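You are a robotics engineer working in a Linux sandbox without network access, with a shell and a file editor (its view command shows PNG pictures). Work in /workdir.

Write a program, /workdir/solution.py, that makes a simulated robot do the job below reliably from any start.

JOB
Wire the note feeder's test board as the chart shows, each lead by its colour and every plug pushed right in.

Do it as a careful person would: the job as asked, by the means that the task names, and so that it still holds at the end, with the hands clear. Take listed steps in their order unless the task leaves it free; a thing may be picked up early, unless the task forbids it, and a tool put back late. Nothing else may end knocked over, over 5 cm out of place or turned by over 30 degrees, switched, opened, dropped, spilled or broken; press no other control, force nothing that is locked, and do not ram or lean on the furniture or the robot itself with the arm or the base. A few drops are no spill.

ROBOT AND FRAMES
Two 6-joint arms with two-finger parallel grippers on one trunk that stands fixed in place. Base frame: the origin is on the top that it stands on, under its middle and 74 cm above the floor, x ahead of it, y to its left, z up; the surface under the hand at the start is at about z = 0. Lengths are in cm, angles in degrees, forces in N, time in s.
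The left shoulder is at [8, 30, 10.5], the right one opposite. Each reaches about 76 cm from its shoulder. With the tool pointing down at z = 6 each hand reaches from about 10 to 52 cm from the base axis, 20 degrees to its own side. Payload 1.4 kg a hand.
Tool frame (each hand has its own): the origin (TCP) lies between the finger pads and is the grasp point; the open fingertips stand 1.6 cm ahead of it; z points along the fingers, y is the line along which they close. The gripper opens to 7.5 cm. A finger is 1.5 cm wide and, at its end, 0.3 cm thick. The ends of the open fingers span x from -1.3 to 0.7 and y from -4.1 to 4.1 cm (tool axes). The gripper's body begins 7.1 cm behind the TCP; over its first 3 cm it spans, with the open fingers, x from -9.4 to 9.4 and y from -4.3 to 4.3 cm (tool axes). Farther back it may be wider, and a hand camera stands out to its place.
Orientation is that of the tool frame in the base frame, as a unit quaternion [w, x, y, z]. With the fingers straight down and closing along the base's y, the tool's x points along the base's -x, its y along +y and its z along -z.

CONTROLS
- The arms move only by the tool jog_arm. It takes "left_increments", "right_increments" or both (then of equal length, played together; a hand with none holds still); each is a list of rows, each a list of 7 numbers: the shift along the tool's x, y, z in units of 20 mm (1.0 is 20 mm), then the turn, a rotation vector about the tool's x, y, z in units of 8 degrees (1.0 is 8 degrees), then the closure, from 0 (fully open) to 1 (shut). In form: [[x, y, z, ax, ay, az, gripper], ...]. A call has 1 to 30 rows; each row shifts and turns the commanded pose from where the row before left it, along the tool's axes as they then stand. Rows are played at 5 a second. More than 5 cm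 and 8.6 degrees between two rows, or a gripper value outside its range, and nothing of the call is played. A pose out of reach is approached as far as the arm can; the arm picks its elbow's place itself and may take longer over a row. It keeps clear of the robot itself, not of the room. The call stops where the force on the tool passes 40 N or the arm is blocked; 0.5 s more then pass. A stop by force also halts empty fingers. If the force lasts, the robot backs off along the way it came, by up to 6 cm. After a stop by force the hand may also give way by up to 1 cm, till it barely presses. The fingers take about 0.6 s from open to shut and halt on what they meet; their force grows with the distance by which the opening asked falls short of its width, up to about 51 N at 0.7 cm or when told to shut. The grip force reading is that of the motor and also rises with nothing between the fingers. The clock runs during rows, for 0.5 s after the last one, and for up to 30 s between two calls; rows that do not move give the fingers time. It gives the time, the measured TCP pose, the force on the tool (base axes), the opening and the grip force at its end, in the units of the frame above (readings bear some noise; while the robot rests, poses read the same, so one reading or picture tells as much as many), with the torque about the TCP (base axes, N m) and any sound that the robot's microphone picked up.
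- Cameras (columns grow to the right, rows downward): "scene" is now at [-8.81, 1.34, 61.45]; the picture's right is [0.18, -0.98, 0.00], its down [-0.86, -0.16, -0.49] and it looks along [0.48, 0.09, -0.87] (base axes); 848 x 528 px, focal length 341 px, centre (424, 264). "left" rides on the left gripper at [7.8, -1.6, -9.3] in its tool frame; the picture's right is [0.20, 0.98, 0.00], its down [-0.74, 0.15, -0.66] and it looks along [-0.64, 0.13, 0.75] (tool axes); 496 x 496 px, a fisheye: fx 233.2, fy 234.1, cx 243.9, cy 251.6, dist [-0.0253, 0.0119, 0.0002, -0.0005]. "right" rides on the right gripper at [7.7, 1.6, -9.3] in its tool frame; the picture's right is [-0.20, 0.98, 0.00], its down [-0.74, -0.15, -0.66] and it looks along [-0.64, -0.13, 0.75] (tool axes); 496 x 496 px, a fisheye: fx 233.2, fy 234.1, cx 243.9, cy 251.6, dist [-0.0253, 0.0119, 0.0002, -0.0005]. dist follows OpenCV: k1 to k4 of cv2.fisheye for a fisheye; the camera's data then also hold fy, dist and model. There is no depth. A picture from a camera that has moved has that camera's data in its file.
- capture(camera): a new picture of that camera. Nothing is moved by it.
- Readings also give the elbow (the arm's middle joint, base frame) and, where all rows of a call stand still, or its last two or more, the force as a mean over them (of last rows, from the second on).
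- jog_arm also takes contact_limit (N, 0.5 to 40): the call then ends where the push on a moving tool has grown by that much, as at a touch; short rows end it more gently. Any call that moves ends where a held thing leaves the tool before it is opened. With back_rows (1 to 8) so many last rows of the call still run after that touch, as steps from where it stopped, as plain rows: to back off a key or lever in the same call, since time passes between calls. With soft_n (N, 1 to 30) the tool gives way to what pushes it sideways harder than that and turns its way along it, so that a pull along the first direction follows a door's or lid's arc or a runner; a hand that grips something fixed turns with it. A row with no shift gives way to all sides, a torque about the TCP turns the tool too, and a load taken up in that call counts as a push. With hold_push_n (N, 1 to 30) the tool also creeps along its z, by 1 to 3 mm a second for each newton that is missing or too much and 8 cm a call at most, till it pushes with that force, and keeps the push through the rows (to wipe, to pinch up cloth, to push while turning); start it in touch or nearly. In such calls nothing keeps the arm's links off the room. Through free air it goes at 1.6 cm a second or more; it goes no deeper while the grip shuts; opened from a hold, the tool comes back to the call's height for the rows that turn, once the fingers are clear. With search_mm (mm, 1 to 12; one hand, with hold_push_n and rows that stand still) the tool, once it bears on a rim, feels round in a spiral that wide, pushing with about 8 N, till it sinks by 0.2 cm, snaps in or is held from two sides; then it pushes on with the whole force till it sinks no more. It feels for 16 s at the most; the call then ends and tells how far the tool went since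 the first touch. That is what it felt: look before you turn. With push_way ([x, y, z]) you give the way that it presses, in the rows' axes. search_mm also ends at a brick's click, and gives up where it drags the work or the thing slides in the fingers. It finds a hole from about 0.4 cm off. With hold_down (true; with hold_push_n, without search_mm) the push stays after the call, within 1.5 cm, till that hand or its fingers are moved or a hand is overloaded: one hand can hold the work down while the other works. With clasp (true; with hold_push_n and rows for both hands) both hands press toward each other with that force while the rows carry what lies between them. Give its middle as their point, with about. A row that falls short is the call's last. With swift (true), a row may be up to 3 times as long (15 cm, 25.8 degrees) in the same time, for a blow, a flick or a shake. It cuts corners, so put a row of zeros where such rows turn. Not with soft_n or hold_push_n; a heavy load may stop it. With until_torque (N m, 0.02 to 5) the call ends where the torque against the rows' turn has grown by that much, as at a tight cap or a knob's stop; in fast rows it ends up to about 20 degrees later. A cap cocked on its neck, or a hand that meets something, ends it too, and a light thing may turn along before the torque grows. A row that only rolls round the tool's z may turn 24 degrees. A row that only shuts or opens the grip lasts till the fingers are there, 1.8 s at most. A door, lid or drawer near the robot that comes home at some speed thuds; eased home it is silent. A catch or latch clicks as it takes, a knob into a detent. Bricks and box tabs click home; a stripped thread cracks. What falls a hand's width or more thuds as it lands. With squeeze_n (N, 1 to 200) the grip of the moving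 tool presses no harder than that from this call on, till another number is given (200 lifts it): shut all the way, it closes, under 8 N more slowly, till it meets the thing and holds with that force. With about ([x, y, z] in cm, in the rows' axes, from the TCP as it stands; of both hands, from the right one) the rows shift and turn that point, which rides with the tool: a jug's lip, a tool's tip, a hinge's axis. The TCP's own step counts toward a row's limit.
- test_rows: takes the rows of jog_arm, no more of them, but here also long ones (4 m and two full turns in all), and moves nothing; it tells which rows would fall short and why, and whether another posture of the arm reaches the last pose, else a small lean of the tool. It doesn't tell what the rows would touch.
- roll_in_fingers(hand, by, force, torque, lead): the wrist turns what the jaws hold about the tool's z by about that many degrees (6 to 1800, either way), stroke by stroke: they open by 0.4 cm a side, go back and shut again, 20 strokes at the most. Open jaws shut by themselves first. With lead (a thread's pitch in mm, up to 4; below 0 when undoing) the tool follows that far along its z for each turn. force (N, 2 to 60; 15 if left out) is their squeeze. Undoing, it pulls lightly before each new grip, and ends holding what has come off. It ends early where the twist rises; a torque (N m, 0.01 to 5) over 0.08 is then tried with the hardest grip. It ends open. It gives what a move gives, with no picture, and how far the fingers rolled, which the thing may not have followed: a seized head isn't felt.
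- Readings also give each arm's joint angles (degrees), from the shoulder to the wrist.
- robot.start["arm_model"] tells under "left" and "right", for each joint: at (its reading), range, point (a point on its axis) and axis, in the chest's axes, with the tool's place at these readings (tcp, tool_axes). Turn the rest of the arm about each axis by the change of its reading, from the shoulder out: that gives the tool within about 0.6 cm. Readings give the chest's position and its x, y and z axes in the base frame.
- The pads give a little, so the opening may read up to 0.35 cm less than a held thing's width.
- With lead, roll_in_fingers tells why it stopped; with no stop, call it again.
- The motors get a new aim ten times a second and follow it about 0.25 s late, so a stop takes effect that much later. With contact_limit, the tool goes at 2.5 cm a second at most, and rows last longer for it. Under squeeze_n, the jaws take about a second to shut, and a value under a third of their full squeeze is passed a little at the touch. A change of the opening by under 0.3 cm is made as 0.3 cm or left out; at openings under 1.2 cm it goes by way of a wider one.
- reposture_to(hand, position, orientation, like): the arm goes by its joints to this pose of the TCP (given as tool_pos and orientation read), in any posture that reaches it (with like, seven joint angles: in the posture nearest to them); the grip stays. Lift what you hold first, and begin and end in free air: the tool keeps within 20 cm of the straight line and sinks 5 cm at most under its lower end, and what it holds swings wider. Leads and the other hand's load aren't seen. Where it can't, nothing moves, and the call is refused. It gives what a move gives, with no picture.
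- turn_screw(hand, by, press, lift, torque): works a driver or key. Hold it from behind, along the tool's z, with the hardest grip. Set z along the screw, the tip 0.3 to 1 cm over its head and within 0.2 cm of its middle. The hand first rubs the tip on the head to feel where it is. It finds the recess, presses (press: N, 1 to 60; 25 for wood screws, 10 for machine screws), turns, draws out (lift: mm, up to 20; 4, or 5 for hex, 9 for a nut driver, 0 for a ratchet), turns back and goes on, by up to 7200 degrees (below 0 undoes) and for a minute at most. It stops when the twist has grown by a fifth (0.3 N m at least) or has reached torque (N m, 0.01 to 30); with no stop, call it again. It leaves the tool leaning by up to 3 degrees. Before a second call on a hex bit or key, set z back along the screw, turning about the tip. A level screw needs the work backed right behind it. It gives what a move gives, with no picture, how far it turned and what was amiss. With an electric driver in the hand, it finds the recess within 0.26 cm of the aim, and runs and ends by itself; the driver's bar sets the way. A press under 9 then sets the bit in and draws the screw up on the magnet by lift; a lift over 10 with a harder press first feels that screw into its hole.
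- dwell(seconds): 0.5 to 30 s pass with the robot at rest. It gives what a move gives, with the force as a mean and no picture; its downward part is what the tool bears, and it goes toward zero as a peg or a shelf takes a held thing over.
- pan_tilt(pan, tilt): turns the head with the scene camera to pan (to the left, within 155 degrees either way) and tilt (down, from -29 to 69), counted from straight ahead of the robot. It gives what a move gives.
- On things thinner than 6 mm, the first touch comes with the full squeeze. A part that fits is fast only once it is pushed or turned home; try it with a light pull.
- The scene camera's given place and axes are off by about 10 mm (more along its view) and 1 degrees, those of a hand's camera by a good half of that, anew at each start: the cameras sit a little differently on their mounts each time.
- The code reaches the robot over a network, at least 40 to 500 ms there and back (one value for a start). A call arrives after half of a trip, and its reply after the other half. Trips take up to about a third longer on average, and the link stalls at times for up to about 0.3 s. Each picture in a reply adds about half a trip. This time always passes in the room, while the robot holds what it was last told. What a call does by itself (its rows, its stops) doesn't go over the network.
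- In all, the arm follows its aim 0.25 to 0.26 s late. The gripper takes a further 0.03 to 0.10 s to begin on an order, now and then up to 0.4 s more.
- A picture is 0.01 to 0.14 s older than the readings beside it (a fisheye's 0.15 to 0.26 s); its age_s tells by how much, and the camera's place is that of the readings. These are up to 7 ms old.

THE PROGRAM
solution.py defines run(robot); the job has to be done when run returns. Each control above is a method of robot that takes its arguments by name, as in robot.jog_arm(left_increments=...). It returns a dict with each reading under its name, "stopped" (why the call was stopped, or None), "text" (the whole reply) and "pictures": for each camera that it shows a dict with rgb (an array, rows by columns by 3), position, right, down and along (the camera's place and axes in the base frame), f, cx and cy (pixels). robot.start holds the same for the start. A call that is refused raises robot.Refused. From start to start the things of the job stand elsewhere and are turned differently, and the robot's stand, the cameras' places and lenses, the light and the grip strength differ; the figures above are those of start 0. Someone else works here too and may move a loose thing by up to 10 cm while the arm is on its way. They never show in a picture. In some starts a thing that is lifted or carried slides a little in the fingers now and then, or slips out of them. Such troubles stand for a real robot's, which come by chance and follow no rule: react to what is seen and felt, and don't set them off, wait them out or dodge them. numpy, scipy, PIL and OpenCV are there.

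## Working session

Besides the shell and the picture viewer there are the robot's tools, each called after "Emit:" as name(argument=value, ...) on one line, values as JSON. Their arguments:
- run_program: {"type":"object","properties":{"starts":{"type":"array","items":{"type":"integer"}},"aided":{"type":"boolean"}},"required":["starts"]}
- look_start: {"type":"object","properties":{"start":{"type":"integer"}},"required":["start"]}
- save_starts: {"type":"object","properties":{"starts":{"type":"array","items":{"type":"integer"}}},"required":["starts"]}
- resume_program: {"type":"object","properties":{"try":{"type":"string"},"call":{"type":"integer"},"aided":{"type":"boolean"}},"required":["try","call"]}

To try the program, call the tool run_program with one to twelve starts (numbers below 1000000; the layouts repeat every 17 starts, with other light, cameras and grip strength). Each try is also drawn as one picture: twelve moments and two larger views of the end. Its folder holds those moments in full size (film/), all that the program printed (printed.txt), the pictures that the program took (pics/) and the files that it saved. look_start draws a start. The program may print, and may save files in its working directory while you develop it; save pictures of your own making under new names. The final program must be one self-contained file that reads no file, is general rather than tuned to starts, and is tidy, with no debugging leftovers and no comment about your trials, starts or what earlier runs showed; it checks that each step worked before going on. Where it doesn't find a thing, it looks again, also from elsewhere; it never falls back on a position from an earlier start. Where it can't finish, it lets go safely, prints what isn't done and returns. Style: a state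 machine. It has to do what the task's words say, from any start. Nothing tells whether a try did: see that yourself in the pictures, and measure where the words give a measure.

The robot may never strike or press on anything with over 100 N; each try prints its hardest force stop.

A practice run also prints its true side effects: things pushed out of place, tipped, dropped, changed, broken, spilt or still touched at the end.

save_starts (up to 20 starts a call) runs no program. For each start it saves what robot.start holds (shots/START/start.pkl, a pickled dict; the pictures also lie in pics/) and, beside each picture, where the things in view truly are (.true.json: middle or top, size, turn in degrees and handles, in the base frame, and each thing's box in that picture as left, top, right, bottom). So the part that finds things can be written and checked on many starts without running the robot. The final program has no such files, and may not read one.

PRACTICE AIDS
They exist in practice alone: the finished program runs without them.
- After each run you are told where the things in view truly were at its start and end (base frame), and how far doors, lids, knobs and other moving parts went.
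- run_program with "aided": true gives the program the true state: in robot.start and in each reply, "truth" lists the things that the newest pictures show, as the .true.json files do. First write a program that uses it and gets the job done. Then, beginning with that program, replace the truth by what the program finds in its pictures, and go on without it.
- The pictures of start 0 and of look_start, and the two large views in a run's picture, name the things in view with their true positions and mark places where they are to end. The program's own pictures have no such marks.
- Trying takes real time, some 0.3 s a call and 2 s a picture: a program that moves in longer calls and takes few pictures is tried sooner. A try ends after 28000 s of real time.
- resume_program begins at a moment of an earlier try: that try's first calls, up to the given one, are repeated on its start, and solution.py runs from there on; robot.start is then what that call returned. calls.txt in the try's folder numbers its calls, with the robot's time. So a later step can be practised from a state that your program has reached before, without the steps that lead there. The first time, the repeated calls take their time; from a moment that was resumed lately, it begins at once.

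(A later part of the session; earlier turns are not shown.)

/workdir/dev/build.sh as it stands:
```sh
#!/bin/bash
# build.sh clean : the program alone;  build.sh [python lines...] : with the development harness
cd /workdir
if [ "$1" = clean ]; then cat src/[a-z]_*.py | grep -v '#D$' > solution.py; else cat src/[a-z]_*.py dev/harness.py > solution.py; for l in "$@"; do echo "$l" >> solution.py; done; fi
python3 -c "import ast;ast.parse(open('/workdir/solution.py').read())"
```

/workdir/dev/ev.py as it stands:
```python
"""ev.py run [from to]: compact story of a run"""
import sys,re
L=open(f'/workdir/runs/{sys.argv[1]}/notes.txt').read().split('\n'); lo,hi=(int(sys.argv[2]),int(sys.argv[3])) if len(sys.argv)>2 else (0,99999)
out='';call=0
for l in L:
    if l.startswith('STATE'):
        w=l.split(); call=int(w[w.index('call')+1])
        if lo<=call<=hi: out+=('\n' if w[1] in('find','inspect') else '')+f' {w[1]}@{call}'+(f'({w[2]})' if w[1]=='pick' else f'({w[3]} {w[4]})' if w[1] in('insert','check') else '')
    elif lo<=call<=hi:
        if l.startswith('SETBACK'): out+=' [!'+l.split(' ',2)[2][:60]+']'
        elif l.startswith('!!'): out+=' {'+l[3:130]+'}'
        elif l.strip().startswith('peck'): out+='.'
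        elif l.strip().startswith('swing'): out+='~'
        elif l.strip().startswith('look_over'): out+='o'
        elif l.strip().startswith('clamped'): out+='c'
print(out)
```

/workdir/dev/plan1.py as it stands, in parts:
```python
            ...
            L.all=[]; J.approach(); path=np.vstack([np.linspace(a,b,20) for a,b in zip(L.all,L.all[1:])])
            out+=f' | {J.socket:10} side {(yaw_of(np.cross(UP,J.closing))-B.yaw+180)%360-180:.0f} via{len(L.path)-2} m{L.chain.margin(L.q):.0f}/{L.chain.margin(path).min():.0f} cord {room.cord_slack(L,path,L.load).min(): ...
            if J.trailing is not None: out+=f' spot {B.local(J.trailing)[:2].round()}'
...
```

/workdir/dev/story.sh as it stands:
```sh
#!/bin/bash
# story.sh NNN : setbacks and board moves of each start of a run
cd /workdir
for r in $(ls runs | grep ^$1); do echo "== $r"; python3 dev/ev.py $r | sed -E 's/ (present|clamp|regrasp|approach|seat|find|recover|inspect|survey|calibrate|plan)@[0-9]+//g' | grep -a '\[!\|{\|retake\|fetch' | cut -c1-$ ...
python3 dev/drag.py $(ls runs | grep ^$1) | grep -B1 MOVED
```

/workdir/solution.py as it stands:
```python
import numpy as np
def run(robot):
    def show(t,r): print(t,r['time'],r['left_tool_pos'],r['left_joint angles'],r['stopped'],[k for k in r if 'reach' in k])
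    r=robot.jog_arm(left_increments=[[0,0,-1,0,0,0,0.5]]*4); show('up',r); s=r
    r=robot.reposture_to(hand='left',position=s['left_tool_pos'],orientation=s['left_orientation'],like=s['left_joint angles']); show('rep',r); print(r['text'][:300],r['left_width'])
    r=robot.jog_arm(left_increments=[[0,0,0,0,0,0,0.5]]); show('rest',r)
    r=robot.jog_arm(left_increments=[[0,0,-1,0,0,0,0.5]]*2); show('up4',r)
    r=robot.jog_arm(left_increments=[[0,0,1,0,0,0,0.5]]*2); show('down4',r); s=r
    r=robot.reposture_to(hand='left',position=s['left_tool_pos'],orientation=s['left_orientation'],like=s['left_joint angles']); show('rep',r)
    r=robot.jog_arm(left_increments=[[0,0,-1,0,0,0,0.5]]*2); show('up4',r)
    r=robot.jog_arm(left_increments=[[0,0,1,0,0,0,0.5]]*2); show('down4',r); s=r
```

```bash
cd /workdir; sed -i 's/room.gap(L,path\[:-20\])/room.gap(L,path[:-19])/' dev/plan1.py; python3 dev/plan1.py 1 2 3 4 5 6 7 8 | cut -c1-190 > /tmp/p1.txt & python3 dev/plan1.py 9 10 11 12 13 14 15 16 | cut -c1-190 > /tmp/p2.txt; wait; cat /tmp/p1.txt /tmp/p2.txt | sed 's/ st \[[^]]*\]//; s/ cord inf//; s/ sl inf//; s/ cam inf//'
```

```text
start 1 [29.1 31.9] -103.0
  black  m 42 24 21 r0 r0 | BATTERY -  side 13 via0 m17/3 gap 4.5 z53 spot [-29.  -5.] views 65 rise 10 0.7s
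  black  m 31 20 28 r2 r1 sl 3.7 | MOTOR -    side -17 via1 m16/16 cord 2.4 gap 5.4 z27 views 26 rise 20 0.9s
  yellow m 49 21 21 r0 r0 | SWITCH OUT side -27 via1 m33/3 gap 3.0 z53 cam 2.3 spot [-30.  -7.] views 38 rise 0 0.9s
  yellow m 32 20 23 r2 r2 sl 4.7 | BUTTON IN  side -27 via2 m15/12 cord 1.1 gap 2.3 z24 cam 6.9 views 27 rise 20 1.8s
  red    m 45 25 17 r0 r0 | BATTERY +  side -107 via0 m28/3 gap 3.6 z53 cam 3.3 spot [-31.  -8.] views 36 rise 0 0.6s
  red    m 30 20 27 r2 r2 sl 2.5 | SWITCH IN  side -87 via1 m31/11 cord 0.7 gap 2.7 z24 cam 3.5 views 36 rise 0 1.2s
  blue   m 47 20 21 r0 r0 | MOTOR +    side -87 via0 m38/7 gap 2.9 z53 cam 3.7 spot [34.  7.] views 22 rise 0 0.8s
  blue   m 31 26 17 r0 r0 sl 4.6 | BUTTON OUT side -47 via1 m19/3 cord 0.5 gap 1.4 z26 cam 10.5 views 18 rise 10 2.0s
start 2 [30.6 32.2] -97.0
  black  m 57 25 19 r0 r0 | BATTERY -  side 7 via0 m17/7 gap 4.5 z53 spot [-29.  -5.] views 76 rise 10 0.6s
  black  m 32 21 30 r0 r0 sl 4.0 | MOTOR -    side -23 via1 m18/18 cord 1.8 gap 5.4 z25 views 29 rise 10 0.5s
  yellow m 49 24 22 r0 r0 | SWITCH OUT side -33 via1 m34/4 gap 2.7 z53 cam 3.3 spot [-30.  -5.] views 24 rise 0 0.6s
  yellow m 34 21 32 r0 r0 sl 2.1 | BUTTON IN  side -33 via2 m18/11 cord -0.2 gap 2.3 z24 cam 8.1 views 26 rise 10 1.4s
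  red    m 49 26 23 r0 r0 | BATTERY +  side -103 via0 m32/10 gap 3.9 z53 cam 2.5 spot [-31.  -8.] views 47 rise 0 0.6s
  red    m 31 20 20 r1 r1 sl 2.3 | SWITCH IN  side -93 via1 m32/11 cord -0.1 gap 5.7 z29 cam 3.1 views 33 rise 0 2.1s
  blue   m 52 24 21 r0 r0 | MOTOR +    side -93 via0 m40/7 gap 2.8 z53 cam 2.5 spot [34.  3.] views 26 rise 0 0.8s
  blue   m 38 18 31 r0 r0 sl 4.7 | BUTTON OUT side -63 via1 m27/7 cord 0.7 gap 4.1 z24 cam 8.2 views 33 rise 0 1.6s
start 3 [30.9 32.2] -88.0
  black  m 57 25 19 r0 r0 | BATTERY -  side -2 via0 m18/6 gap 4.5 z53 spot [-30.  -1.] views 69 rise 10 0.6s
  black  m 32 21 30 r0 r0 sl 4.0 | MOTOR -    side -32 via0 m19/19 cord 4.0 gap 6.0 z25 views 22 rise 10 0.5s
  yellow m 49 26 23 r0 r0 | SWITCH OUT side -32 via1 m30/4 gap 2.9 z53 cam 2.5 spot [-30.  -1.] views 21 rise 0 0.8s
  yellow m 32 21 28 r0 r0 sl 5.2 | BUTTON IN  side -42 via2 m19/19 cord 2.1 gap 2.2 z23 cam 5.9 views 27 rise 10 0.9s
  red    m 50 20 18 r0 r0 | BATTERY +  side -112 via0 m31/3 gap 2.9 z53 cam 4.3 spot [-33.  -5.] views 42 rise 0 0.6s
  red    m 39 18 15 r0 r0 sl 4.5 | SWITCH IN  side -92 via1 m34/13 cord 0.3 gap 4.7 z23 cam 4.2 views 26 rise 0 0.9s
  blue   m 54 21 19 r0 r0 | MOTOR +    side -92 via0 m40/7 gap 3.6 z53 cam 2.7 spot [34. -1.] views 35 rise 0 0.7s
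  blue   m 41 26 30 r0 r0 sl 6.4 | BUTTON OUT side -82 via1 m32/12 cord -0.3 gap 4.6 z24 cam 4.7 views 27 rise 0 1.0s
start 4 [31.4 31.5] -97.0
  black  m 58 24 18 r0 r0 | BATTERY -  side 7 via0 m16/4 gap 4.5 z53 spot [-29.  -3.] views 83 rise 10 0.6s
  black  m 33 22 30 r0 r0 sl 4.0 | MOTOR -    side -23 via1 m17/17 cord 1.6 gap 5.5 z25 views 34 rise 10 0.6s
  yellow m 50 25 22 r0 r0 | SWITCH OUT side -33 via1 m34/4 gap 2.7 z53 cam 3.3 spot [-30.  -5.] views 28 rise 0 0.7s
  yellow m 35 22 32 r0 r0 sl 2.2 | BUTTON IN  side -33 via2 m18/12 cord -0.2 gap 2.2 z24 cam 8.2 views 22 rise 10 1.1s
  red    m 51 19 18 r0 r0 | BATTERY +  side -103 via0 m33/10 gap 2.9 z53 cam 2.5 spot [-31.  -8.] views 50 rise 0 0.6s
  red    m 36 20 29 r0 r0 sl 3.4 | SWITCH IN  side -93 via1 m33/12 cord 0.7 gap 3.5 z23 cam 4.2 views 30 rise 0 0.5s
  blue   m 50 21 18 r0 r0 | MOTOR +    side -93 via0 m40/3 gap 2.2 z53 cam 2.5 spot [34.  1.] views 33 rise 0 0.8s
  blue   m 38 26 20 r0 r0 sl 3.7 | BUTTON OUT side -73 via1 m31/11 cord 0.7 gap 4.0 z25 cam 6.5 views 22 rise 0 0.8s
start 5 [24.9 32.5] -94.0
  black  m 42 24 20 r0 r0 | BATTERY -  side 4 via0 m18/3 gap 4.5 z53 spot [-30.   3.] views 32 rise 10 0.6s
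  black  m 29 20 26 r1 r2 sl 5.2 | MOTOR -    side -36 via1 m18/18 cord 1.8 gap 4.7 z23 views 25 rise 10 1.0s
  yellow m 47 23 23 r0 r0 | SWITCH OUT side -106 via1 m20/3 gap 3.5 z53 cam 7.5 spot [-29.   5.] views 33 rise 10 1.2s
  yellow m 26 22 17 r2 r2 sl 2.9 | BUTTON IN  side -26 via1 m6/6 cord 2.8 gap 1.6 z25 cam 7.4 views 27 rise 30 6.0s
  red    m 47 23 23 r0 r0 | BATTERY +  side -106 via0 m27/3 gap 3.4 z53 cam 3.1 spot [-33.  -3.] views 21 rise 0 0.6s
  red    m 23 23 25 r1 r1 sl 2.3 | SWITCH IN  side -86 via1 m27/8 cord 0.7 gap 2.5 z23 cam 4.0 views 25 rise 0 1.5s
  blue   m 46 24 22 r0 r0 | MOTOR +    side -76 via0 m31/4 gap 2.4 z53 cam 5.9 spot [34.  7.] views 27 rise 0 1.0s
  blue   m 34 26 23 r0 r0 sl 4.3 | BUTTON OUT side -56 via1 m14/3 cord 3.9 gap 2.0 z25 cam 9.3 views 12 rise 20 1.8s
start 6 [30.5 31.1] -85.0
  black  m 58 25 19 r0 r0 | BATTERY -  side -5 via0 m17/5 gap 4.5 z53 spot [-30.   3.] views 57 rise 10 0.5s
  black  m 31 21 31 r0 r0 sl 4.1 | MOTOR -    side -35 via0 m18/18 cord 4.0 gap 6.0 z25 views 25 rise 10 0.4s
  yellow m 49 26 22 r0 r0 | SWITCH OUT side -35 via1 m28/3 gap 2.6 z53 cam 0.7 spot [-29.   5.] views 37 rise 0 0.9s
  yellow m 32 21 36 r0 r0 sl 2.6 | BUTTON IN  side -45 via2 m18/10 cord 2.6 gap 2.6 z24 cam 5.9 views 22 rise 10 0.9s
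  red    m 52 19 20 r0 r0 | BATTERY +  side -105 via0 m35/7 gap 3.1 z53 cam 2.9 spot [-34.  -1.] views 32 rise 0 0.6s
  red    m 41 24 19 r0 r0 sl 2.8 | SWITCH IN  side -95 via1 m33/13 cord 0.7 gap 3.1 z25 cam 3.1 views 27 rise 0 1.8s
  blue   m 49 20 22 r0 r0 | MOTOR +    side -85 via0 m37/7 gap 3.8 z53 cam 4.1 spot [33. -5.] views 42 rise 0 0.7s
  blue   m 39 19 28 r0 r0 sl 3.9 | BUTTON OUT side -95 via1 m35/15 cord 0.7 gap 2.5 z25 cam 4.2 views 27 rise 0 0.8s
start 7 [32.3 32.4] -97.0
  black  m 57 25 19 r0 r0 | BATTERY -  side 7 via0 m17/5 gap 4.5 z53 spot [-29.  -5.] views 97 rise 10 0.5s
  black  m 34 22 28 r0 r0 sl 3.9 | MOTOR -    side -23 via1 m19/19 cord 1.6 gap 5.6 z25 views 40 rise 10 0.5s
  yellow m 49 24 22 r0 r0 | SWITCH OUT side -33 via1 m35/4 gap 2.8 z53 cam 3.4 spot [-30.  -7.] views 39 rise 0 0.6s
  yellow m 36 22 30 r0 r0 sl 2.2 | BUTTON IN  side -23 via4 m15/8 cord 0.8 gap 2.1 z24 cam 8.2 views 29 rise 20 1.2s
  red    m 48 26 24 r0 r0 | BATTERY +  side -103 via0 m33/8 gap 3.2 z53 cam 2.5 spot [-31.  -8.] views 39 rise 0 0.6s
  red    m 34 25 13 r1 r1 sl 1.3 | SWITCH IN  side -93 via1 m33/12 cord -0.4 gap 2.3 z28 cam 3.1 views 33 rise 0 1.7s
  blue   m 48 24 21 r0 r0 | MOTOR +    side -93 via0 m41/3 gap 2.9 z53 cam 2.5 spot [34.  1.] views 44 rise 0 0.7s
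  blue   m 39 24 25 r0 r0 sl 4.3 | BUTTON OUT side -73 via1 m32/12 cord 0.7 gap 3.8 z25 cam 6.5 views 28 rise 0 0.8s
start 8 [33.  29.2] -96.0
  black  m 58 23 18 r0 r0 | BATTERY -  side -4 via0 m19/5 gap 4.5 z53 spot [-29.  -3.] views 95 rise 10 0.6s
  black  m 35 23 32 r0 r0 sl 4.1 | MOTOR -    side -24 via1 m16/16 cord 1.3 gap 5.6 z25 views 41 rise 20 0.5s
  yellow m 51 26 22 r0 r0 | SWITCH OUT side -34 via1 m33/4 gap 2.9 z53 cam 2.6 spot [-30.  -3.] views 34 rise 0 0.6s
  yellow m 31 19 35 r0 r0 sl 4.4 | BUTTON IN  side -34 via1 m18/15 cord 3.0 gap 2.7 z24 cam 6.8 views 31 rise 10 0.9s
  red    m 51 18 17 r0 r0 | BATTERY +  side -104 via0 m35/8 gap 2.9 z53 cam 2.7 spot [-32.  -7.] views 50 rise 0 0.5s
  red    m 31 24 14 r1 r1 sl 3.7 | SWITCH IN  side -94 via1 m35/14 cord -0.2 gap 3.9 z26 cam 3.3 views 23 rise 0 0.7s
  blue   m 50 19 20 r0 r0 | MOTOR +    side -84 via0 m39/6 gap 3.2 z53 cam 4.3 spot [33. -3.] views 50 rise 0 0.7s
  blue   m 38 13 25 r0 r0 sl 4.0 | BUTTON OUT side -94 via1 m37/13 cord 0.7 gap 2.2 z24 cam 3.4 views 44 rise 0 0.9s
start 9 [30.5 30.3] -94.0
  black  m 58 24 18 r0 r0 | BATTERY -  side -6 via0 m21/5 gap 4.5 z53 spot [-30.  -1.] views 66 rise 10 0.7s
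  black  m 33 21 32 r0 r0 sl 4.1 | MOTOR -    side -26 via1 m16/16 cord 1.5 gap 5.4 z25 views 32 rise 20 0.5s
  yellow m 50 25 22 r0 r0 | SWITCH OUT side -36 via1 m32/4 gap 2.6 z53 cam 2.8 spot [-30.  -1.] views 22 rise 0 0.7s
  yellow m 25 23 29 r0 r0 sl 3.3 | BUTTON IN  side -36 via2 m16/14 cord 2.6 gap 2.5 z25 cam 6.7 views 28 rise 20 0.9s
  red    m 47 16 19 r0 r0 | BATTERY +  side -106 via0 m33/9 gap 3.0 z53 cam 3.2 spot [-33.  -5.] views 45 rise 0 0.6s
  red    m 28 22 13 r1 r1 sl 3.8 | SWITCH IN  side -86 via1 m35/14 cord 0.5 gap 3.1 z25 cam 3.1 views 32 rise 0 1.2s
  blue   m 54 24 20 r0 r0 | MOTOR +    side -86 via0 m38/5 gap 2.6 z53 cam 3.9 spot [34. -1.] views 39 rise 0 0.8s
  blue   m 40 22 20 r0 r0 sl 4.3 | BUTTON OUT side -76 via1 m30/10 cord 0.7 gap 2.1 z25 cam 5.8 views 25 rise 0 1.2s
start 10 [31.9 29.7] -104.0
  black  m 57 25 20 r0 r0 | BATTERY -  side 4 via0 m19/4 gap 4.5 z53 spot [-29.  -5.] views 90 rise 10 0.6s
  black  m 33 22 33 r2 r1 sl 4.0 | MOTOR -    side -26 via1 m21/21 cord 0.2 gap 6.0 z27 views 35 rise 10 0.7s
  yellow m 51 21 17 r0 r0 | SWITCH OUT side -36 via1 m36/4 gap 3.1 z53 cam 4.0 spot [-30.  -7.] views 31 rise 0 0.6s
  yellow m 36 18 35 r2 r1 sl 5.2 | BUTTON IN  side -26 via2 m17/14 cord 3.6 gap 2.2 z23 cam 5.9 views 24 rise 20 1.1s
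  red    m 53 18 19 r0 r0 | BATTERY +  side -106 via0 m31/9 gap 3.3 z53 cam 3.1 spot [-31.  -8.] views 41 rise 0 0.6s
  red    m 32 25 16 r2 r2 sl 3.1 | SWITCH IN  side -86 via1 m35/14 cord 0.5 gap 3.7 z26 cam 2.3 views 23 rise 0 1.6s
  blue   m 46 20 21 r0 r0 | MOTOR +    side -86 via0 m40/8 gap 3.2 z53 cam 3.9 spot [34.  3.] views 32 rise 0 0.7s
  blue   m 40 24 23 r0 r0 sl 6.2 | BUTTON OUT side -66 via1 m30/10 cord 0.7 gap 3.8 z26 cam 7.7 views 35 rise 0 1.6s
start 11 [29.9 26.6] -78.0
  black  m 58 23 18 r0 r0 | BATTERY -  side -22 via0 m17/4 gap 4.5 z53 spot [-30.   7.] views 36 rise 10 0.6s
  black  m 32 21 38 r0 r0 sl 4.2 | MOTOR -    side -52 via0 m19/19 cord 4.0 gap 6.0 z25 views 29 rise 10 0.5s
  yellow m 51 23 15 r0 r0 | SWITCH OUT side -32 via2 m16/4 gap 2.2 z53 cam -0.8 spot [-28.   7.] views 22 rise 20 1.0s
  yellow m 24 21 35 r0 r0 sl 4.5 | BUTTON IN  side -62 via1 m19/19 cord 1.5 gap 2.2 z25 cam 5.4 views 29 rise 10 1.0s
  red    m 55 18 20 r0 r0 | BATTERY +  side -112 via0 m35/3 gap 4.4 z53 cam 4.3 spot [-34.   7.] views 37 rise 0 0.6s
  red    m 28 22 32 r0 r0 sl 3.4 | SWITCH IN  side -132 via1 m21/5 cord 0.5 gap 2.7 z26 cam 3.3 views 22 rise 10 4.0s
  blue   m 54 18 19 r0 r0 | MOTOR +    side -92 via0 m36/4 gap 3.2 z53 cam 2.7 spot [31. -8.] views 37 rise 0 0.7s
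  blue   m 48 19 24 r0 r0 sl 5.4 | BUTTON OUT side -92 via1 m31/10 cord 0.7 gap 3.2 z25 cam 4.2 views 25 rise 0 0.7s
start 12 [30.  26.2] -100.0
  black  m 43 25 15 r0 r0 | BATTERY -  side 0 via0 m16/6 gap 4.5 z53 spot [-30.   1.] views 61 rise 20 0.6s
  black  m 33 22 37 r0 r0 sl 4.2 | MOTOR -    side -30 via1 m16/16 cord 1.3 gap 5.5 z25 views 31 rise 10 0.5s
  yellow m 54 24 15 r0 r0 | SWITCH OUT side -30 via2 m28/3 gap 2.7 z53 cam 0.6 spot [-29.   3.] views 32 rise 0 1.0s
  yellow m 31 20 36 r0 r0 sl 3.9 | BUTTON IN  side -40 via2 m17/13 cord 3.3 gap 2.3 z24 cam 6.1 views 24 rise 20 1.0s
  red    m 46 14 21 r0 r0 | BATTERY +  side -110 via0 m32/9 gap 3.2 z53 cam 4.0 spot [-33.  -3.] views 31 rise 0 0.6s
  red    m 35 22 30 r1 r2 sl 4.4 | SWITCH IN  side -90 via1 m34/13 cord 0.7 gap 3.7 z29 cam 3.9 views 24 rise 0 1.9s
  blue   m 50 19 20 r0 r0 | MOTOR +    side -90 via0 m39/6 gap 2.4 z53 cam 3.1 spot [33. -3.] views 41 rise 0 0.7s
  blue   m 45 20 18 r0 r0 sl 5.8 | BUTTON OUT side -80 via1 m31/11 cord 0.7 gap 4.7 z27 cam 5.1 views 28 rise 0 1.2s
start 13 [33.8 31.6] -76.0
  black  m 56 26 19 r0 r0 | BATTERY -  side -14 via0 m17/6 gap 4.5 z53 spot [-30.   3.] views 84 rise 10 0.6s
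  black  m 33 22 29 r0 r0 sl 4.0 | MOTOR -    side -44 via0 m20/20 cord 4.0 gap 6.0 z25 views 49 rise 10 0.5s
  yellow m 48 26 23 r0 r0 | SWITCH OUT side -34 via2 m25/5 gap 2.3 z53 cam -0.5 spot [-29.   5.] views 24 rise 10 1.2s
  yellow m 32 20 33 r0 r0 sl 4.7 | BUTTON IN  side -44 via1 m17/13 cord 4.0 gap 2.4 z23 cam 5.1 views 23 rise 10 0.5s
  red    m 45 22 22 r0 r0 | BATTERY +  side -104 via0 m39/4 gap 2.1 z53 cam 2.8 spot [-34.   1.] views 39 rise 0 0.7s
  red    m 31 20 18 r0 r0 sl 3.6 | SWITCH IN  side -94 via1 m37/16 cord 0.7 gap 2.6 z24 cam 4.2 views 29 rise 0 0.9s
  blue   m 55 25 20 r0 r0 | MOTOR +    side -84 via0 m36/6 gap 2.1 z53 cam 4.3 spot [31. -8.] views 49 rise 0 0.7s
  blue   m 43 23 32 r0 r0 sl 4.7 | BUTTON OUT side -94 via0 m37/23 cord 4.7 gap 6.1 z25 cam 4.1 views 33 rise 0 0.5s
start 14 [31.8 24.9] -101.0
  black  m 49 19 18 r0 r0 | BATTERY -  side -9 via0 m20/6 gap 4.5 z53 spot [-30.  -1.] views 78 rise 10 0.6s
  black  m 35 24 37 r0 r0 sl 4.2 | MOTOR -    side -29 via1 m16/16 cord 0.9 gap 5.6 z25 views 37 rise 20 0.5s
  yellow m 55 22 18 r0 r0 | SWITCH OUT side -29 via1 m28/4 gap 2.5 z53 cam 1.2 spot [-30.   1.] views 24 rise 0 0.7s
  yellow m 32 21 34 r0 r0 sl 4.0 | BUTTON IN  side -39 via2 m18/18 cord 2.8 gap 2.8 z24 cam 6.1 views 23 rise 10 0.6s
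  red    m 49 21 17 r0 r0 | BATTERY +  side -109 via0 m34/8 gap 2.4 z53 cam 3.8 spot [-33.  -5.] views 48 rise 0 0.6s
  red    m 39 22 32 r1 r1 sl 4.5 | SWITCH IN  side -89 via1 m36/15 cord 0.2 gap 3.2 z26 cam 3.7 views 24 rise 0 2.1s
  blue   m 52 18 21 r0 r0 | MOTOR +    side -89 via0 m39/6 gap 2.6 z53 cam 3.3 spot [33. -5.] views 49 rise 0 0.7s
  blue   m 49 20 17 r0 r0 sl 3.5 | BUTTON OUT side -89 via1 m35/15 cord 0.7 gap 1.6 z24 cam 3.1 views 34 rise 0 0.8s
start 15 [32.9 32.3] -82.0
  black  m 56 26 19 r0 r0 | BATTERY -  side -8 via0 m18/5 gap 4.5 z53 spot [-30.   1.] views 83 rise 10 0.5s
  black  m 33 21 28 r0 r0 sl 3.9 | MOTOR -    side -38 via0 m20/20 cord 3.9 gap 6.0 z25 views 43 rise 10 0.4s
  yellow m 48 26 23 r0 r0 | SWITCH OUT side -28 via1 m27/5 gap 2.3 z53 cam 1.0 spot [-30.   1.] views 28 rise 0 0.6s
  yellow m 36 18 37 r0 r0 sl 2.3 | BUTTON IN  side -38 via1 m17/17 cord 2.3 gap 3.6 z24 cam 5.9 views 28 rise 20 0.5s
  red    m 44 26 24 r0 r0 | BATTERY +  side -108 via0 m35/5 gap 3.5 z53 cam 3.6 spot [-33.  -3.] views 40 rise 0 0.6s
  red    m 36 18 27 r0 r0 sl 3.3 | SWITCH IN  side -88 via1 m37/16 cord 0.7 gap 3.0 z24 cam 3.2 views 29 rise 0 0.8s
  blue   m 46 20 21 r0 r0 | MOTOR +    side -88 via0 m39/7 gap 3.2 z53 cam 3.5 spot [32. -7.] views 55 rise 0 0.7s
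  blue   m 41 25 29 r0 r0 sl 5.1 | BUTTON OUT side -88 via1 m35/15 cord 0.7 gap 2.6 z24 cam 2.7 views 24 rise 0 0.6s
start 16 [30.8 33.4] -92.0
  black  m 56 26 19 r0 r0 | BATTERY -  side 2 via0 m19/4 gap 4.5 z53 spot [-29.  -3.] views 76 rise 10 0.5s
  black  m 32 21 25 r0 r0 sl 3.9 | MOTOR -    side -28 via1 m20/20 cord 3.9 gap 4.9 z25 views 32 rise 10 0.4s
  yellow m 48 23 22 r0 r0 | SWITCH OUT side -28 via1 m32/4 gap 2.7 z53 cam 2.5 spot [-30.  -5.] views 24 rise 0 0.6s
  yellow m 33 21 31 r0 r0 sl 2.1 | BUTTON IN  side -28 via2 m15/13 cord 1.3 gap 2.3 z24 cam 8.2 views 31 rise 20 1.2s
  red    m 49 26 23 r0 r0 | BATTERY +  side -108 via0 m31/9 gap 3.9 z53 cam 3.5 spot [-32.  -7.] views 50 rise 0 0.6s
  red    m 39 18 13 r0 r0 sl 4.3 | SWITCH IN  side -88 via1 m34/13 cord 0.7 gap 2.1 z23 cam 4.0 views 43 rise 0 0.9s
  blue   m 46 22 21 r0 r0 | MOTOR +    side -88 via0 m39/4 gap 2.8 z53 cam 3.5 spot [34.  1.] views 40 rise 0 0.8s
  blue   m 42 23 28 r0 r0 sl 3.8 | BUTTON OUT side -68 via1 m29/9 cord 0.7 gap 4.5 z24 cam 7.4 views 22 rise 0 0.9s
```

```bash
cd /workdir; bash dev/build.sh; cp -r src /tmp/src_034
```

```text
(no output)
```

Emit:
run_program(starts=[9,10,12,14,15,16], aided=true)

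```text
start 9: the program ran to its end; ended at 1220 s after 637 calls; force stops 0; side effects: none; picture: runs/034_start9/film.png
truly, at the start (base frame, cm): red lead middle [28.0, 6.3, 0.3]; red plug middle [37.4, 8.8, 0.6], turned 82.0 degrees; red plug middle [37.6, 4.8, 0.6], turned -76.0 degrees; yellow lead middle [28.7, -0.8, 0.3]; yellow plug middle [38.2, 1.4, 0.6], turned 80.0 degrees; yellow plug middle [38.2, -2.6, 0.6], turned -78.0 degrees; blue lead middle [48.7, 60.8, 0.3]; blue plug middle [41.9, 67.7, 0.6], turned -158.0 degrees; blue plug middle [45.2, 69.9, 0.6], turned 44.0 degrees; black lead middle [38.4, -8.4, 0.3]; black plug middle [47.7, -5.6, 0.6], turned 84.0 degrees; black plug middle [48.0, -9.5, 0.6], turned -74.0 degrees; test board middle [30.5, 30.3, 3.0], turned -94.0 degrees; wiring chart middle [61.4, 28.0, 13.3], turned -91.0 degrees
truly, at the end (base frame, cm): red lead middle [28.0, 6.2, 0.3]; red plug middle [37.4, 8.8, 0.6], turned -29.0 degrees; red plug middle [37.6, 4.6, 0.6], turned -72.0 degrees; yellow lead middle [28.7, -0.8, 0.3]; yellow plug middle [38.2, 1.4, 0.6], turned 80.0 degrees; yellow plug middle [38.2, -2.4, 0.6], turned -77.0 degrees; blue lead middle [32.5, 68.8, 0.4]; blue plug middle [36.2, 59.5, 0.7], turned 54.0 degrees; blue plug middle [41.3, 72.2, 0.6], turned 112.0 degrees; black lead middle [38.4, -8.4, 0.3]; black plug middle [47.7, -5.6, 0.6], turned 84.0 degrees; black plug middle [48.0, -9.5, 0.6], turned -74.0 degrees; test board middle [30.5, 30.3, 3.0], turned -94.0 degrees; yellow t-shirt middle [46.6, 87.8, 3.2], its own corners (two of the hem, then the upper outer ends) [[47.0, 79.9, 0.1], [46.2, 87.1, 0.1], [56.4, 92.7, 0.1], [38.9, 82.3, 0.1]], the middle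 of its top edge [48.8, 96.2, 0.5], 20% lying open
Not done: no plug was seen right in at BATTERY +, BATTERY -, MOTOR -, MOTOR +, SWITCH IN, SWITCH OUT, BUTTON IN, BUTTON OUT.

start 10: the program ran to its end; ended at 1280 s after 804 calls; force stops 2, the hardest at 44 N; side effects: none; picture: runs/034_start10/film.png
truly, at the start (base frame, cm): red lead middle [27.9, 5.3, 0.3]; red plug middle [37.5, 7.3, 0.6], turned 81.0 degrees; red plug middle [37.5, 3.3, 0.6], turned -80.0 degrees; yellow lead middle [27.9, -1.5, 0.3]; yellow plug middle [37.5, 0.5, 0.6], turned 81.0 degrees; yellow plug middle [37.5, -3.5, 0.6], turned -80.0 degrees; blue lead middle [33.7, 52.0, 0.3]; blue plug middle [33.8, 61.8, 0.6], turned 135.0 degrees; blue plug middle [37.7, 61.0, 0.6], turned 22.0 degrees; black lead middle [20.0, -9.2, 0.3]; black plug middle [29.1, -5.7, 0.6], turned 90.0 degrees; black plug middle [29.7, -9.6, 0.6], turned -71.0 degrees; test board middle [31.9, 29.7, 3.1], turned -104.0 degrees; wiring chart middle [59.2, 27.1, 13.3], turned -90.0 degrees
truly, at the end (base frame, cm): red lead middle [38.2, 42.3, 12.8]; red plug middle [31.7, 41.2, 5.8], turned 30.0 degrees; red plug middle [37.5, 39.8, 5.8], turned -22.0 degrees; yellow lead middle [31.5, 30.5, 13.9]; yellow plug middle [27.4, 23.8, 5.8], turned 74.0 degrees; yellow plug middle [30.8, 37.3, 5.8], turned 36.0 degrees; blue lead middle [30.6, 22.0, 11.5]; blue plug middle [32.3, 18.4, 5.8], turned -11.0 degrees; blue plug middle [26.5, 19.9, 5.8], turned -90.0 degrees; black lead middle [35.4, 29.5, 14.1]; black plug middle [33.2, 22.3, 5.8], turned 107.0 degrees; black plug middle [36.6, 35.9, 5.8], turned 60.0 degrees; test board middle [32.0, 29.8, 3.0], turned -104.0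 degrees; yellow t-shirt middle [46.6, 87.8, 3.2], its own corners (two of the hem, then the upper outer ends) [[47.0, 79.9, 0.1], [46.2, 87.1, 0.1], [56.4, 92.7, 0.1], [38.9, 82.3, 0.1]], the middle of its top edge [48.8, 96.2, 0.5], 20% lying open
All eight plugs are in.

start 12: the program ran to its end; ended at 1654 s after 926 calls; force stops 0; side effects: none; picture: runs/034_start12/film.png
truly, at the start (base frame, cm): red lead middle [25.2, -1.8, 0.3]; red plug middle [33.6, 3.1, 0.6], turned 101.0 degrees; red plug middle [34.9, -0.6, 0.6], turned -67.0 degrees; yellow lead middle [27.9, -6.7, 0.3]; yellow plug middle [37.5, -4.5, 0.6], turned 87.0 degrees; yellow plug middle [37.5, -8.5, 0.6], turned -82.0 degrees; blue lead middle [40.5, 52.2, 0.3]; blue plug middle [36.3, 61.0, 0.6], turned -178.0 degrees; blue plug middle [40.2, 61.9, 0.6], turned 25.0 degrees; black lead middle [34.9, -18.4, 0.3]; black plug middle [43.3, -13.4, 0.6], turned 98.0 degrees; black plug middle [44.6, -17.2, 0.6], turned -59.0 degrees; test board middle [30.0, 26.2, 3.0], turned -100.0 degrees; wiring chart middle [59.5, 21.3, 13.3], turned -87.0 degrees
truly, at the end (base frame, cm): red lead middle [30.5, 40.6, 11.4]; red plug middle [29.0, 37.6, 5.8], turned -12.0 degrees; red plug middle [34.9, 36.5, 5.8], turned 98.0 degrees; yellow lead middle [25.3, 26.9, 11.9]; yellow plug middle [25.9, 19.8, 5.8], turned 67.0 degrees; yellow plug middle [28.3, 33.6, 5.8], turned -112.0 degrees; blue lead middle [28.2, 17.6, 12.2]; blue plug middle [31.1, 14.8, 5.8], turned -13.0 degrees; blue plug middle [25.2, 15.9, 5.8], turned -99.0 degrees; black lead middle [37.3, 37.0, 8.7]; black plug middle [34.2, 32.6, 5.8], turned -48.0 degrees; black plug middle [36.0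, 45.4, 1.1], turned -68.0 degrees; test board middle [30.0, 26.2, 3.0], turned -100.0 degrees; yellow t-shirt middle [46.6, 82.8, 3.2], its own corners (two of the hem, then the upper outer ends) [[47.0, 74.9, 0.1], [46.2, 82.1, 0.1], [56.4, 87.7, 0.1], [38.9, 77.3, 0.1]], the middle of its top edge [48.8, 91.2, 0.5], 20% lying open
truly, parts that move: hole punch lever turns from 0 (shut) to 16 (open) degrees: -0 at the start, -0 to -0 on the way, -0 at the end
Not done: no plug was seen right in at MOTOR -.

start 14: the program ran to its end; ended at 1443 s after 850 calls; force stops 1, the hardest at 43 N; side effects: none; picture: runs/034_start14/film.png
truly, at the start (base frame, cm): red lead middle [24.5, 1.0, 0.3]; red plug middle [34.1, 2.8, 0.6], turned 76.0 degrees; red plug middle [34.0, -1.2, 0.6], turned -79.0 degrees; yellow lead middle [27.5, -6.7, 0.3]; yellow plug middle [37.0, -4.3, 0.6], turned -103.0 degrees; yellow plug middle [37.1, -8.3, 0.6], turned 170.0 degrees; blue lead middle [40.8, 46.3, 0.3]; blue plug middle [38.8, 55.9, 0.6], turned 177.0 degrees; blue plug middle [42.9, 56.1, 0.6], turned 179.0 degrees; black lead middle [34.9, -7.1, 0.3]; black plug middle [44.1, -10.8, 0.6], turned -123.0 degrees; black plug middle [41.7, -14.1, 0.6], turned -123.0 degrees; test board middle [31.8, 24.9, 3.1], turned -101.0 degrees; wiring chart middle [59.1, 23.8, 13.3], turned -89.0 degrees
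truly, at the end (base frame, cm): red lead middle [37.4, 38.2, 12.2]; red plug middle [31.0, 36.3, 5.8], turned 8.0 degrees; red plug middle [36.8, 35.2, 5.8], turned -26.0 degrees; yellow lead middle [31.7, 26.1, 13.4]; yellow plug middle [30.2, 32.3, 5.8], turned 35.0 degrees; yellow plug middle [27.5, 18.6, 5.8], turned 5.0 degrees; blue lead middle [30.3, 15.9, 14.5]; blue plug middle [26.8, 14.7, 5.8], turned 26.0 degrees; blue plug middle [32.7, 13.6, 5.8], turned -18.0 degrees; black lead middle [32.5, 24.5, 11.6]; black plug middle [33.4, 17.5, 5.8], turned 74.0 degrees; black plug middle [36.1, 31.2, 5.8], turned 78.0 degrees; test board middle [31.8, 24.9, 3.0], turned -101.0 degrees; yellow t-shirt middle [46.6, 82.8, 3.2], its own corners (two of the hem, then the upper outer ends) [[47.0, 74.9, 0.1], [46.2, 82.1, 0.1], [56.4, 87.7, 0.1], [38.9, 77.3, 0.1]], the middle of its top edge [48.8, 91.2, 0.5], 20% lying open
All eight plugs are in.

start 15: the program ran to its end; ended at 1475 s after 762 calls; force stops 0; side effects: none; picture: runs/034_start15/film.png
truly, at the start (base frame, cm): red lead middle [24.1, 9.3, 0.3]; red plug middle [33.8, 10.3, 0.6], turned 73.0 degrees; red plug middle [33.4, 6.3, 0.6], turned -85.0 degrees; yellow lead middle [24.4, -2.6, 0.3]; yellow plug middle [33.3, 1.2, 0.6], turned 83.0 degrees; yellow plug middle [34.1, -2.8, 0.6], turned -174.0 degrees; blue lead middle [42.7, 57.7, 0.3]; blue plug middle [36.3, 65.0, 0.6], turned -162.0 degrees; blue plug middle [39.7, 67.0, 0.6], turned 41.0 degrees; black lead middle [35.0, -3.1, 0.3]; black plug middle [41.9, 3.7, 0.6], turned 107.0 degrees; black plug middle [44.0, 0.3, 0.6], turned -44.0 degrees; test board middle [32.9, 32.3, 3.0], turned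 -82.0 degrees; wiring chart middle [59.8, 26.1, 13.3], turned -90.0 degrees
truly, at the end (base frame, cm): red lead middle [34.4, 45.3, 13.3]; red plug middle [28.3, 42.7, 5.8], turned 38.0 degrees; red plug middle [34.3, 43.6, 5.8], turned -5.0 degrees; yellow lead middle [30.0, 32.0, 14.6]; yellow plug middle [28.9, 38.8, 5.8], turned -122.0 degrees; yellow plug middle [31.0, 24.9, 5.8], turned -111.0 degrees; blue lead middle [33.9, 23.4, 12.3]; blue plug middle [37.5, 21.9, 5.8], turned 7.0 degrees; blue plug middle [31.6, 21.0, 5.8], turned -88.0 degrees; black lead middle [33.6, 33.0, 13.4]; black plug middle [36.9, 25.8, 5.8], turned 82.0 degrees; black plug middle [34.9, 39.7, 5.8], turned 94.0 degrees; test board middle [32.9, 32.3, 3.0], turned -82.0 degrees; yellow t-shirt middle [46.6, 87.8, 3.2], its own corners (two of the hem, then the upper outer ends) [[47.0, 79.9, 0.1], [46.2, 87.1, 0.1], [56.4, 92.7, 0.1], [38.9, 82.3, 0.1]], the middle of its top edge [48.8, 96.2, 0.5], 20% lying open
All eight plugs are in.

start 16: the program ran to its end; ended at 1605 s after 785 calls; force stops 3, the hardest at 43 N; side effects: none; picture: runs/034_start16/film.png
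truly, at the start (base frame, cm): red lead middle [23.3, 5.6, 0.3]; red plug middle [32.6, 8.5, 0.6], turned 85.0 degrees; red plug middle [33.0, 4.5, 0.6], turned -75.0 degrees; yellow lead middle [27.9, -1.5, 0.3]; yellow plug middle [37.5, 0.5, 0.6], turned 86.0 degrees; yellow plug middle [37.5, -3.5, 0.6], turned -79.0 degrees; blue lead middle [38.7, 53.1, 0.3]; blue plug middle [43.1, 61.9, 0.6], turned 108.0 degrees; blue plug middle [46.3, 59.4, 0.6], turned 63.0 degrees; black lead middle [36.9, 0.6, 0.3]; black plug middle [46.4, 2.8, 0.6], turned -84.0 degrees; black plug middle [46.5, -1.2, 0.6], turned -86.0 degrees; test board middle [30.8, 33.4, 3.1], turned -92.0 degrees; wiring chart middle [59.2, 31.0, 13.3], turned -88.0 degrees
truly, at the end (base frame, cm): red lead middle [36.1, 44.8, 11.7]; red plug middle [28.3, 44.5, 5.8], turned 30.0 degrees; red plug middle [34.3, 44.3, 5.8], turned -20.0 degrees; yellow lead middle [29.5, 33.8, 14.4]; yellow plug middle [27.6, 26.5, 5.8], turned 81.0 degrees; yellow plug middle [28.1, 40.5, 5.8], turned 49.0 degrees; blue lead middle [30.7, 25.0, 11.5]; blue plug middle [33.5, 22.3, 5.8], turned -6.0 degrees; blue plug middle [27.5, 22.5, 5.8], turned -61.0 degrees; black lead middle [31.8, 33.3, 13.2]; black plug middle [33.6, 26.3, 5.8], turned 89.0 degrees; black plug middle [34.1, 40.3, 5.8], turned 100.0 degrees; test board middle [30.9, 33.4, 3.0], turned -92.0 degrees; wiring chart middle [59.2, 31.0, 13.3], turned -88.0 degrees; yellow t-shirt middle [46.6, 87.8, 3.2], its own corners (two of the hem, then the upper outer ends) [[47.0, 79.9, 0.1], [46.2, 87.1, 0.1], [56.4, 92.7, 0.1], [38.9, 82.3, 0.1]], the middle of its top edge [48.8, 96.2, 0.5], 20% lying open
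All eight plugs are in.
```

```bash
cd /workdir; bash dev/story.sh 034 | cut -c1-200 | head -150
```

```text
== 034_start10
oo pick@151(black)c insert@198(MOTOR -).. {stopped stopped in row 3 (left hand): the force on the tool passed its limit at 40 N (the readings are from after the stop); th} check@225(MOTOR -)
o pick@230(yellow)c~ insert@294(SWITCH OUT).. {stopped stopped in row 4 (left hand): the force on the tool passed its limit at 44 N (the readings are from after the stop); th} check@319(SWITCH OUT)
== 034_start12
o pick@68(black)c~ [!the left arm cannot rise to [ 41.6 -13.8  53. ]]~ [!the left arm cannot rise to [ 41.6 -13.8  53. ]] fetch@120
oo pick@218(black) rake@218 [!the black plug cannot be swept clear of the board]
o pick@225(black) rake@225 [!the black plug cannot be swept clear of the board]
o pick@231(black) rake@231 [!the black plug cannot be swept clear of the board]
o pick@238(black) rake@238 [!the black plug cannot be swept clear of the board]
o pick@245(black) rake@245 [!the black plug cannot be swept clear of the board]
o pick@252(black) rake@252 [!the black plug cannot be swept clear of the board]
oo pick@771(black) rake@771 [!the black plug cannot be swept clear of the board]
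o pick@778(black) rake@778 [!the black plug cannot be swept clear of the board]
o pick@785(black) rake@785 [!the black plug cannot be swept clear of the board]
o pick@792(black) rake@792 [!the black plug cannot be swept clear of the board]
o pick@798(black) rake@798 [!the black plug cannot be swept clear of the board]
o pick@805(black) rake@805 [!the black plug cannot be swept clear of the board]
o pick@812(black) rake@812 [!the black plug cannot be swept clear of the board]
o pick@819(black) rake@819 [!the black plug cannot be swept clear of the board]
o pick@826(black) rake@826 [!the black plug cannot be swept clear of the board]
o pick@832(black) rake@832 [!the black plug cannot be swept clear of the board]
o pick@839(black) rake@839 [!the black plug cannot be swept clear of the board]
o pick@846(black) rake@846 [!the black plug cannot be swept clear of the board]
o pick@853(black) rake@853 [!the black plug cannot be swept clear of the board]
o pick@860(black) rake@860 [!the black plug cannot be swept clear of the board]
o pick@867(black) rake@867 [!the black plug cannot be swept clear of the board]
o pick@873(black) rake@873 [!the black plug cannot be swept clear of the board]
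o pick@880(black) rake@880 [!the black plug cannot be swept clear of the board]
o pick@887(black) rake@887 [!the black plug cannot be swept clear of the board]
o pick@894(black) rake@894 [!the black plug cannot be swept clear of the board]
o pick@901(black) rake@901 [!the black plug cannot be swept clear of the board]
o pick@908(black) rake@908 [!the black plug cannot be swept clear of the board]
o pick@915(black) rake@915 [!the black plug cannot be swept clear of the board]
o pick@921(black) rake@921 [!the black plug cannot be swept clear of the board]
== 034_start14
oo pick@244(yellow) fetch@257
oo pick@360(yellow)c insert@404(BUTTON IN).. {stopped stopped in row 3 (left hand): the force on the tool passed its limit at 43 N (the readings are from after the stop); th} check@432(BUTTON IN)
oo pick@544(red) [!the left hand shut to 0.0 cm, not on a plug's body]
== 034_start15
oo pick@486(red)c insert@533(SWITCH IN).. {reach ['left hand out of reach, approached as far as the arm can']} {reach ['left hand out of reach, approached as far as the arm can']} check@561(SWITCH IN)
== 034_start16
o pick@237(yellow)c~ insert@287(SWITCH OUT)... {stopped stopped in row 4 (left hand): the force on the tool passed its limit at 43 N (the readings are from after the stop); th} check@317(SWITCH OUT)
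oo pick@324(yellow)c insert@377(BUTTON IN).. {stopped stopped in row 3 (left hand): the force on the tool passed its limit at 41 N (the readings are from after the stop); th} {stopped stopped in row 3
oo pick@500(red)c insert@549(SWITCH IN).. {reach ['left hand out of reach, approached as far as the arm can']} {reach ['left hand out of reach, approached as far as the arm can']} check@576(SWITCH IN)
== 034_start9
 [!the left camera's views of the sockets do not agree]oo
o pick@100(black) [!the left hand shut to 0.0 cm, not on a plug's body]
o pick@120(black) [!the left hand shut to 0.0 cm, not on a plug's body]
o pick@138(black) [!the left hand shut to 0.0 cm, not on a plug's body]
o pick@158(black) [!the left hand shut to 0.0 cm, not on a plug's body]
o pick@176(black) [!the left hand shut to 0.0 cm, not on a plug's body]
o pick@194(yellow) [!the left hand shut to 0.0 cm, not on a plug's body]
o pick@211(yellow) [!the left hand shut to 0.0 cm, not on a plug's body]
o pick@228(yellow) [!the left hand shut to 0.0 cm, not on a plug's body]
o pick@246(yellow) [!the left hand shut to 0.0 cm, not on a plug's body]
o pick@262(yellow) [!the left hand shut to 0.0 cm, not on a plug's body]
o pick@278(yellow) [!the left hand shut to 0.0 cm, not on a plug's body]
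o pick@295(red) [!the left hand shut to 0.0 cm, not on a plug's body]
o pick@312(red) [!the left hand shut to 0.0 cm, not on a plug's body]
o pick@328(red) [!the left hand shut to 0.0 cm, not on a plug's body]
o pick@346(red) [!the left hand shut to 0.0 cm, not on a plug's body]
o pick@361(red) [!the left hand shut to 0.0 cm, not on a plug's body]
o pick@376(red) [!the left hand shut to 0.0 cm, not on a plug's body]
o pick@391(blue) [!the left hand shut to 0.0 cm, not on a plug's body]
o pick@410(blue) [!the left hand shut to 0.0 cm, not on a plug's body]
o pick@430(blue) [!the left hand shut to 0.0 cm, not on a plug's body]
o pick@450(blue) [!the left hand shut to 0.0 cm, not on a plug's body]
o pick@468(blue) [!the left hand shut to 0.0 cm, not on a plug's body]
o pick@486(blue)~ [!the left arm cannot rise to [46.3 69.8 53. ]] fetch@501
o pick@507(black) [!the left hand shut to 0.0 cm, not on a plug's body]
o pick@528(black) [!the left hand shut to 0.0 cm, not on a plug's body]
o pick@548(black) [!the left hand shut to 0.0 cm, not on a plug's body]
o pick@568(black) [!the left hand shut to 0.0 cm, not on a plug's body]
o pick@590(black) [!the left hand shut to 0.0 cm, not on a plug's body]
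o pick@607(black) [!the left hand shut to 0.0 cm, not on a plug's body]
o pick@624(yellow) [!the left hand shut to 0.0 cm, not on a plug's body]
```

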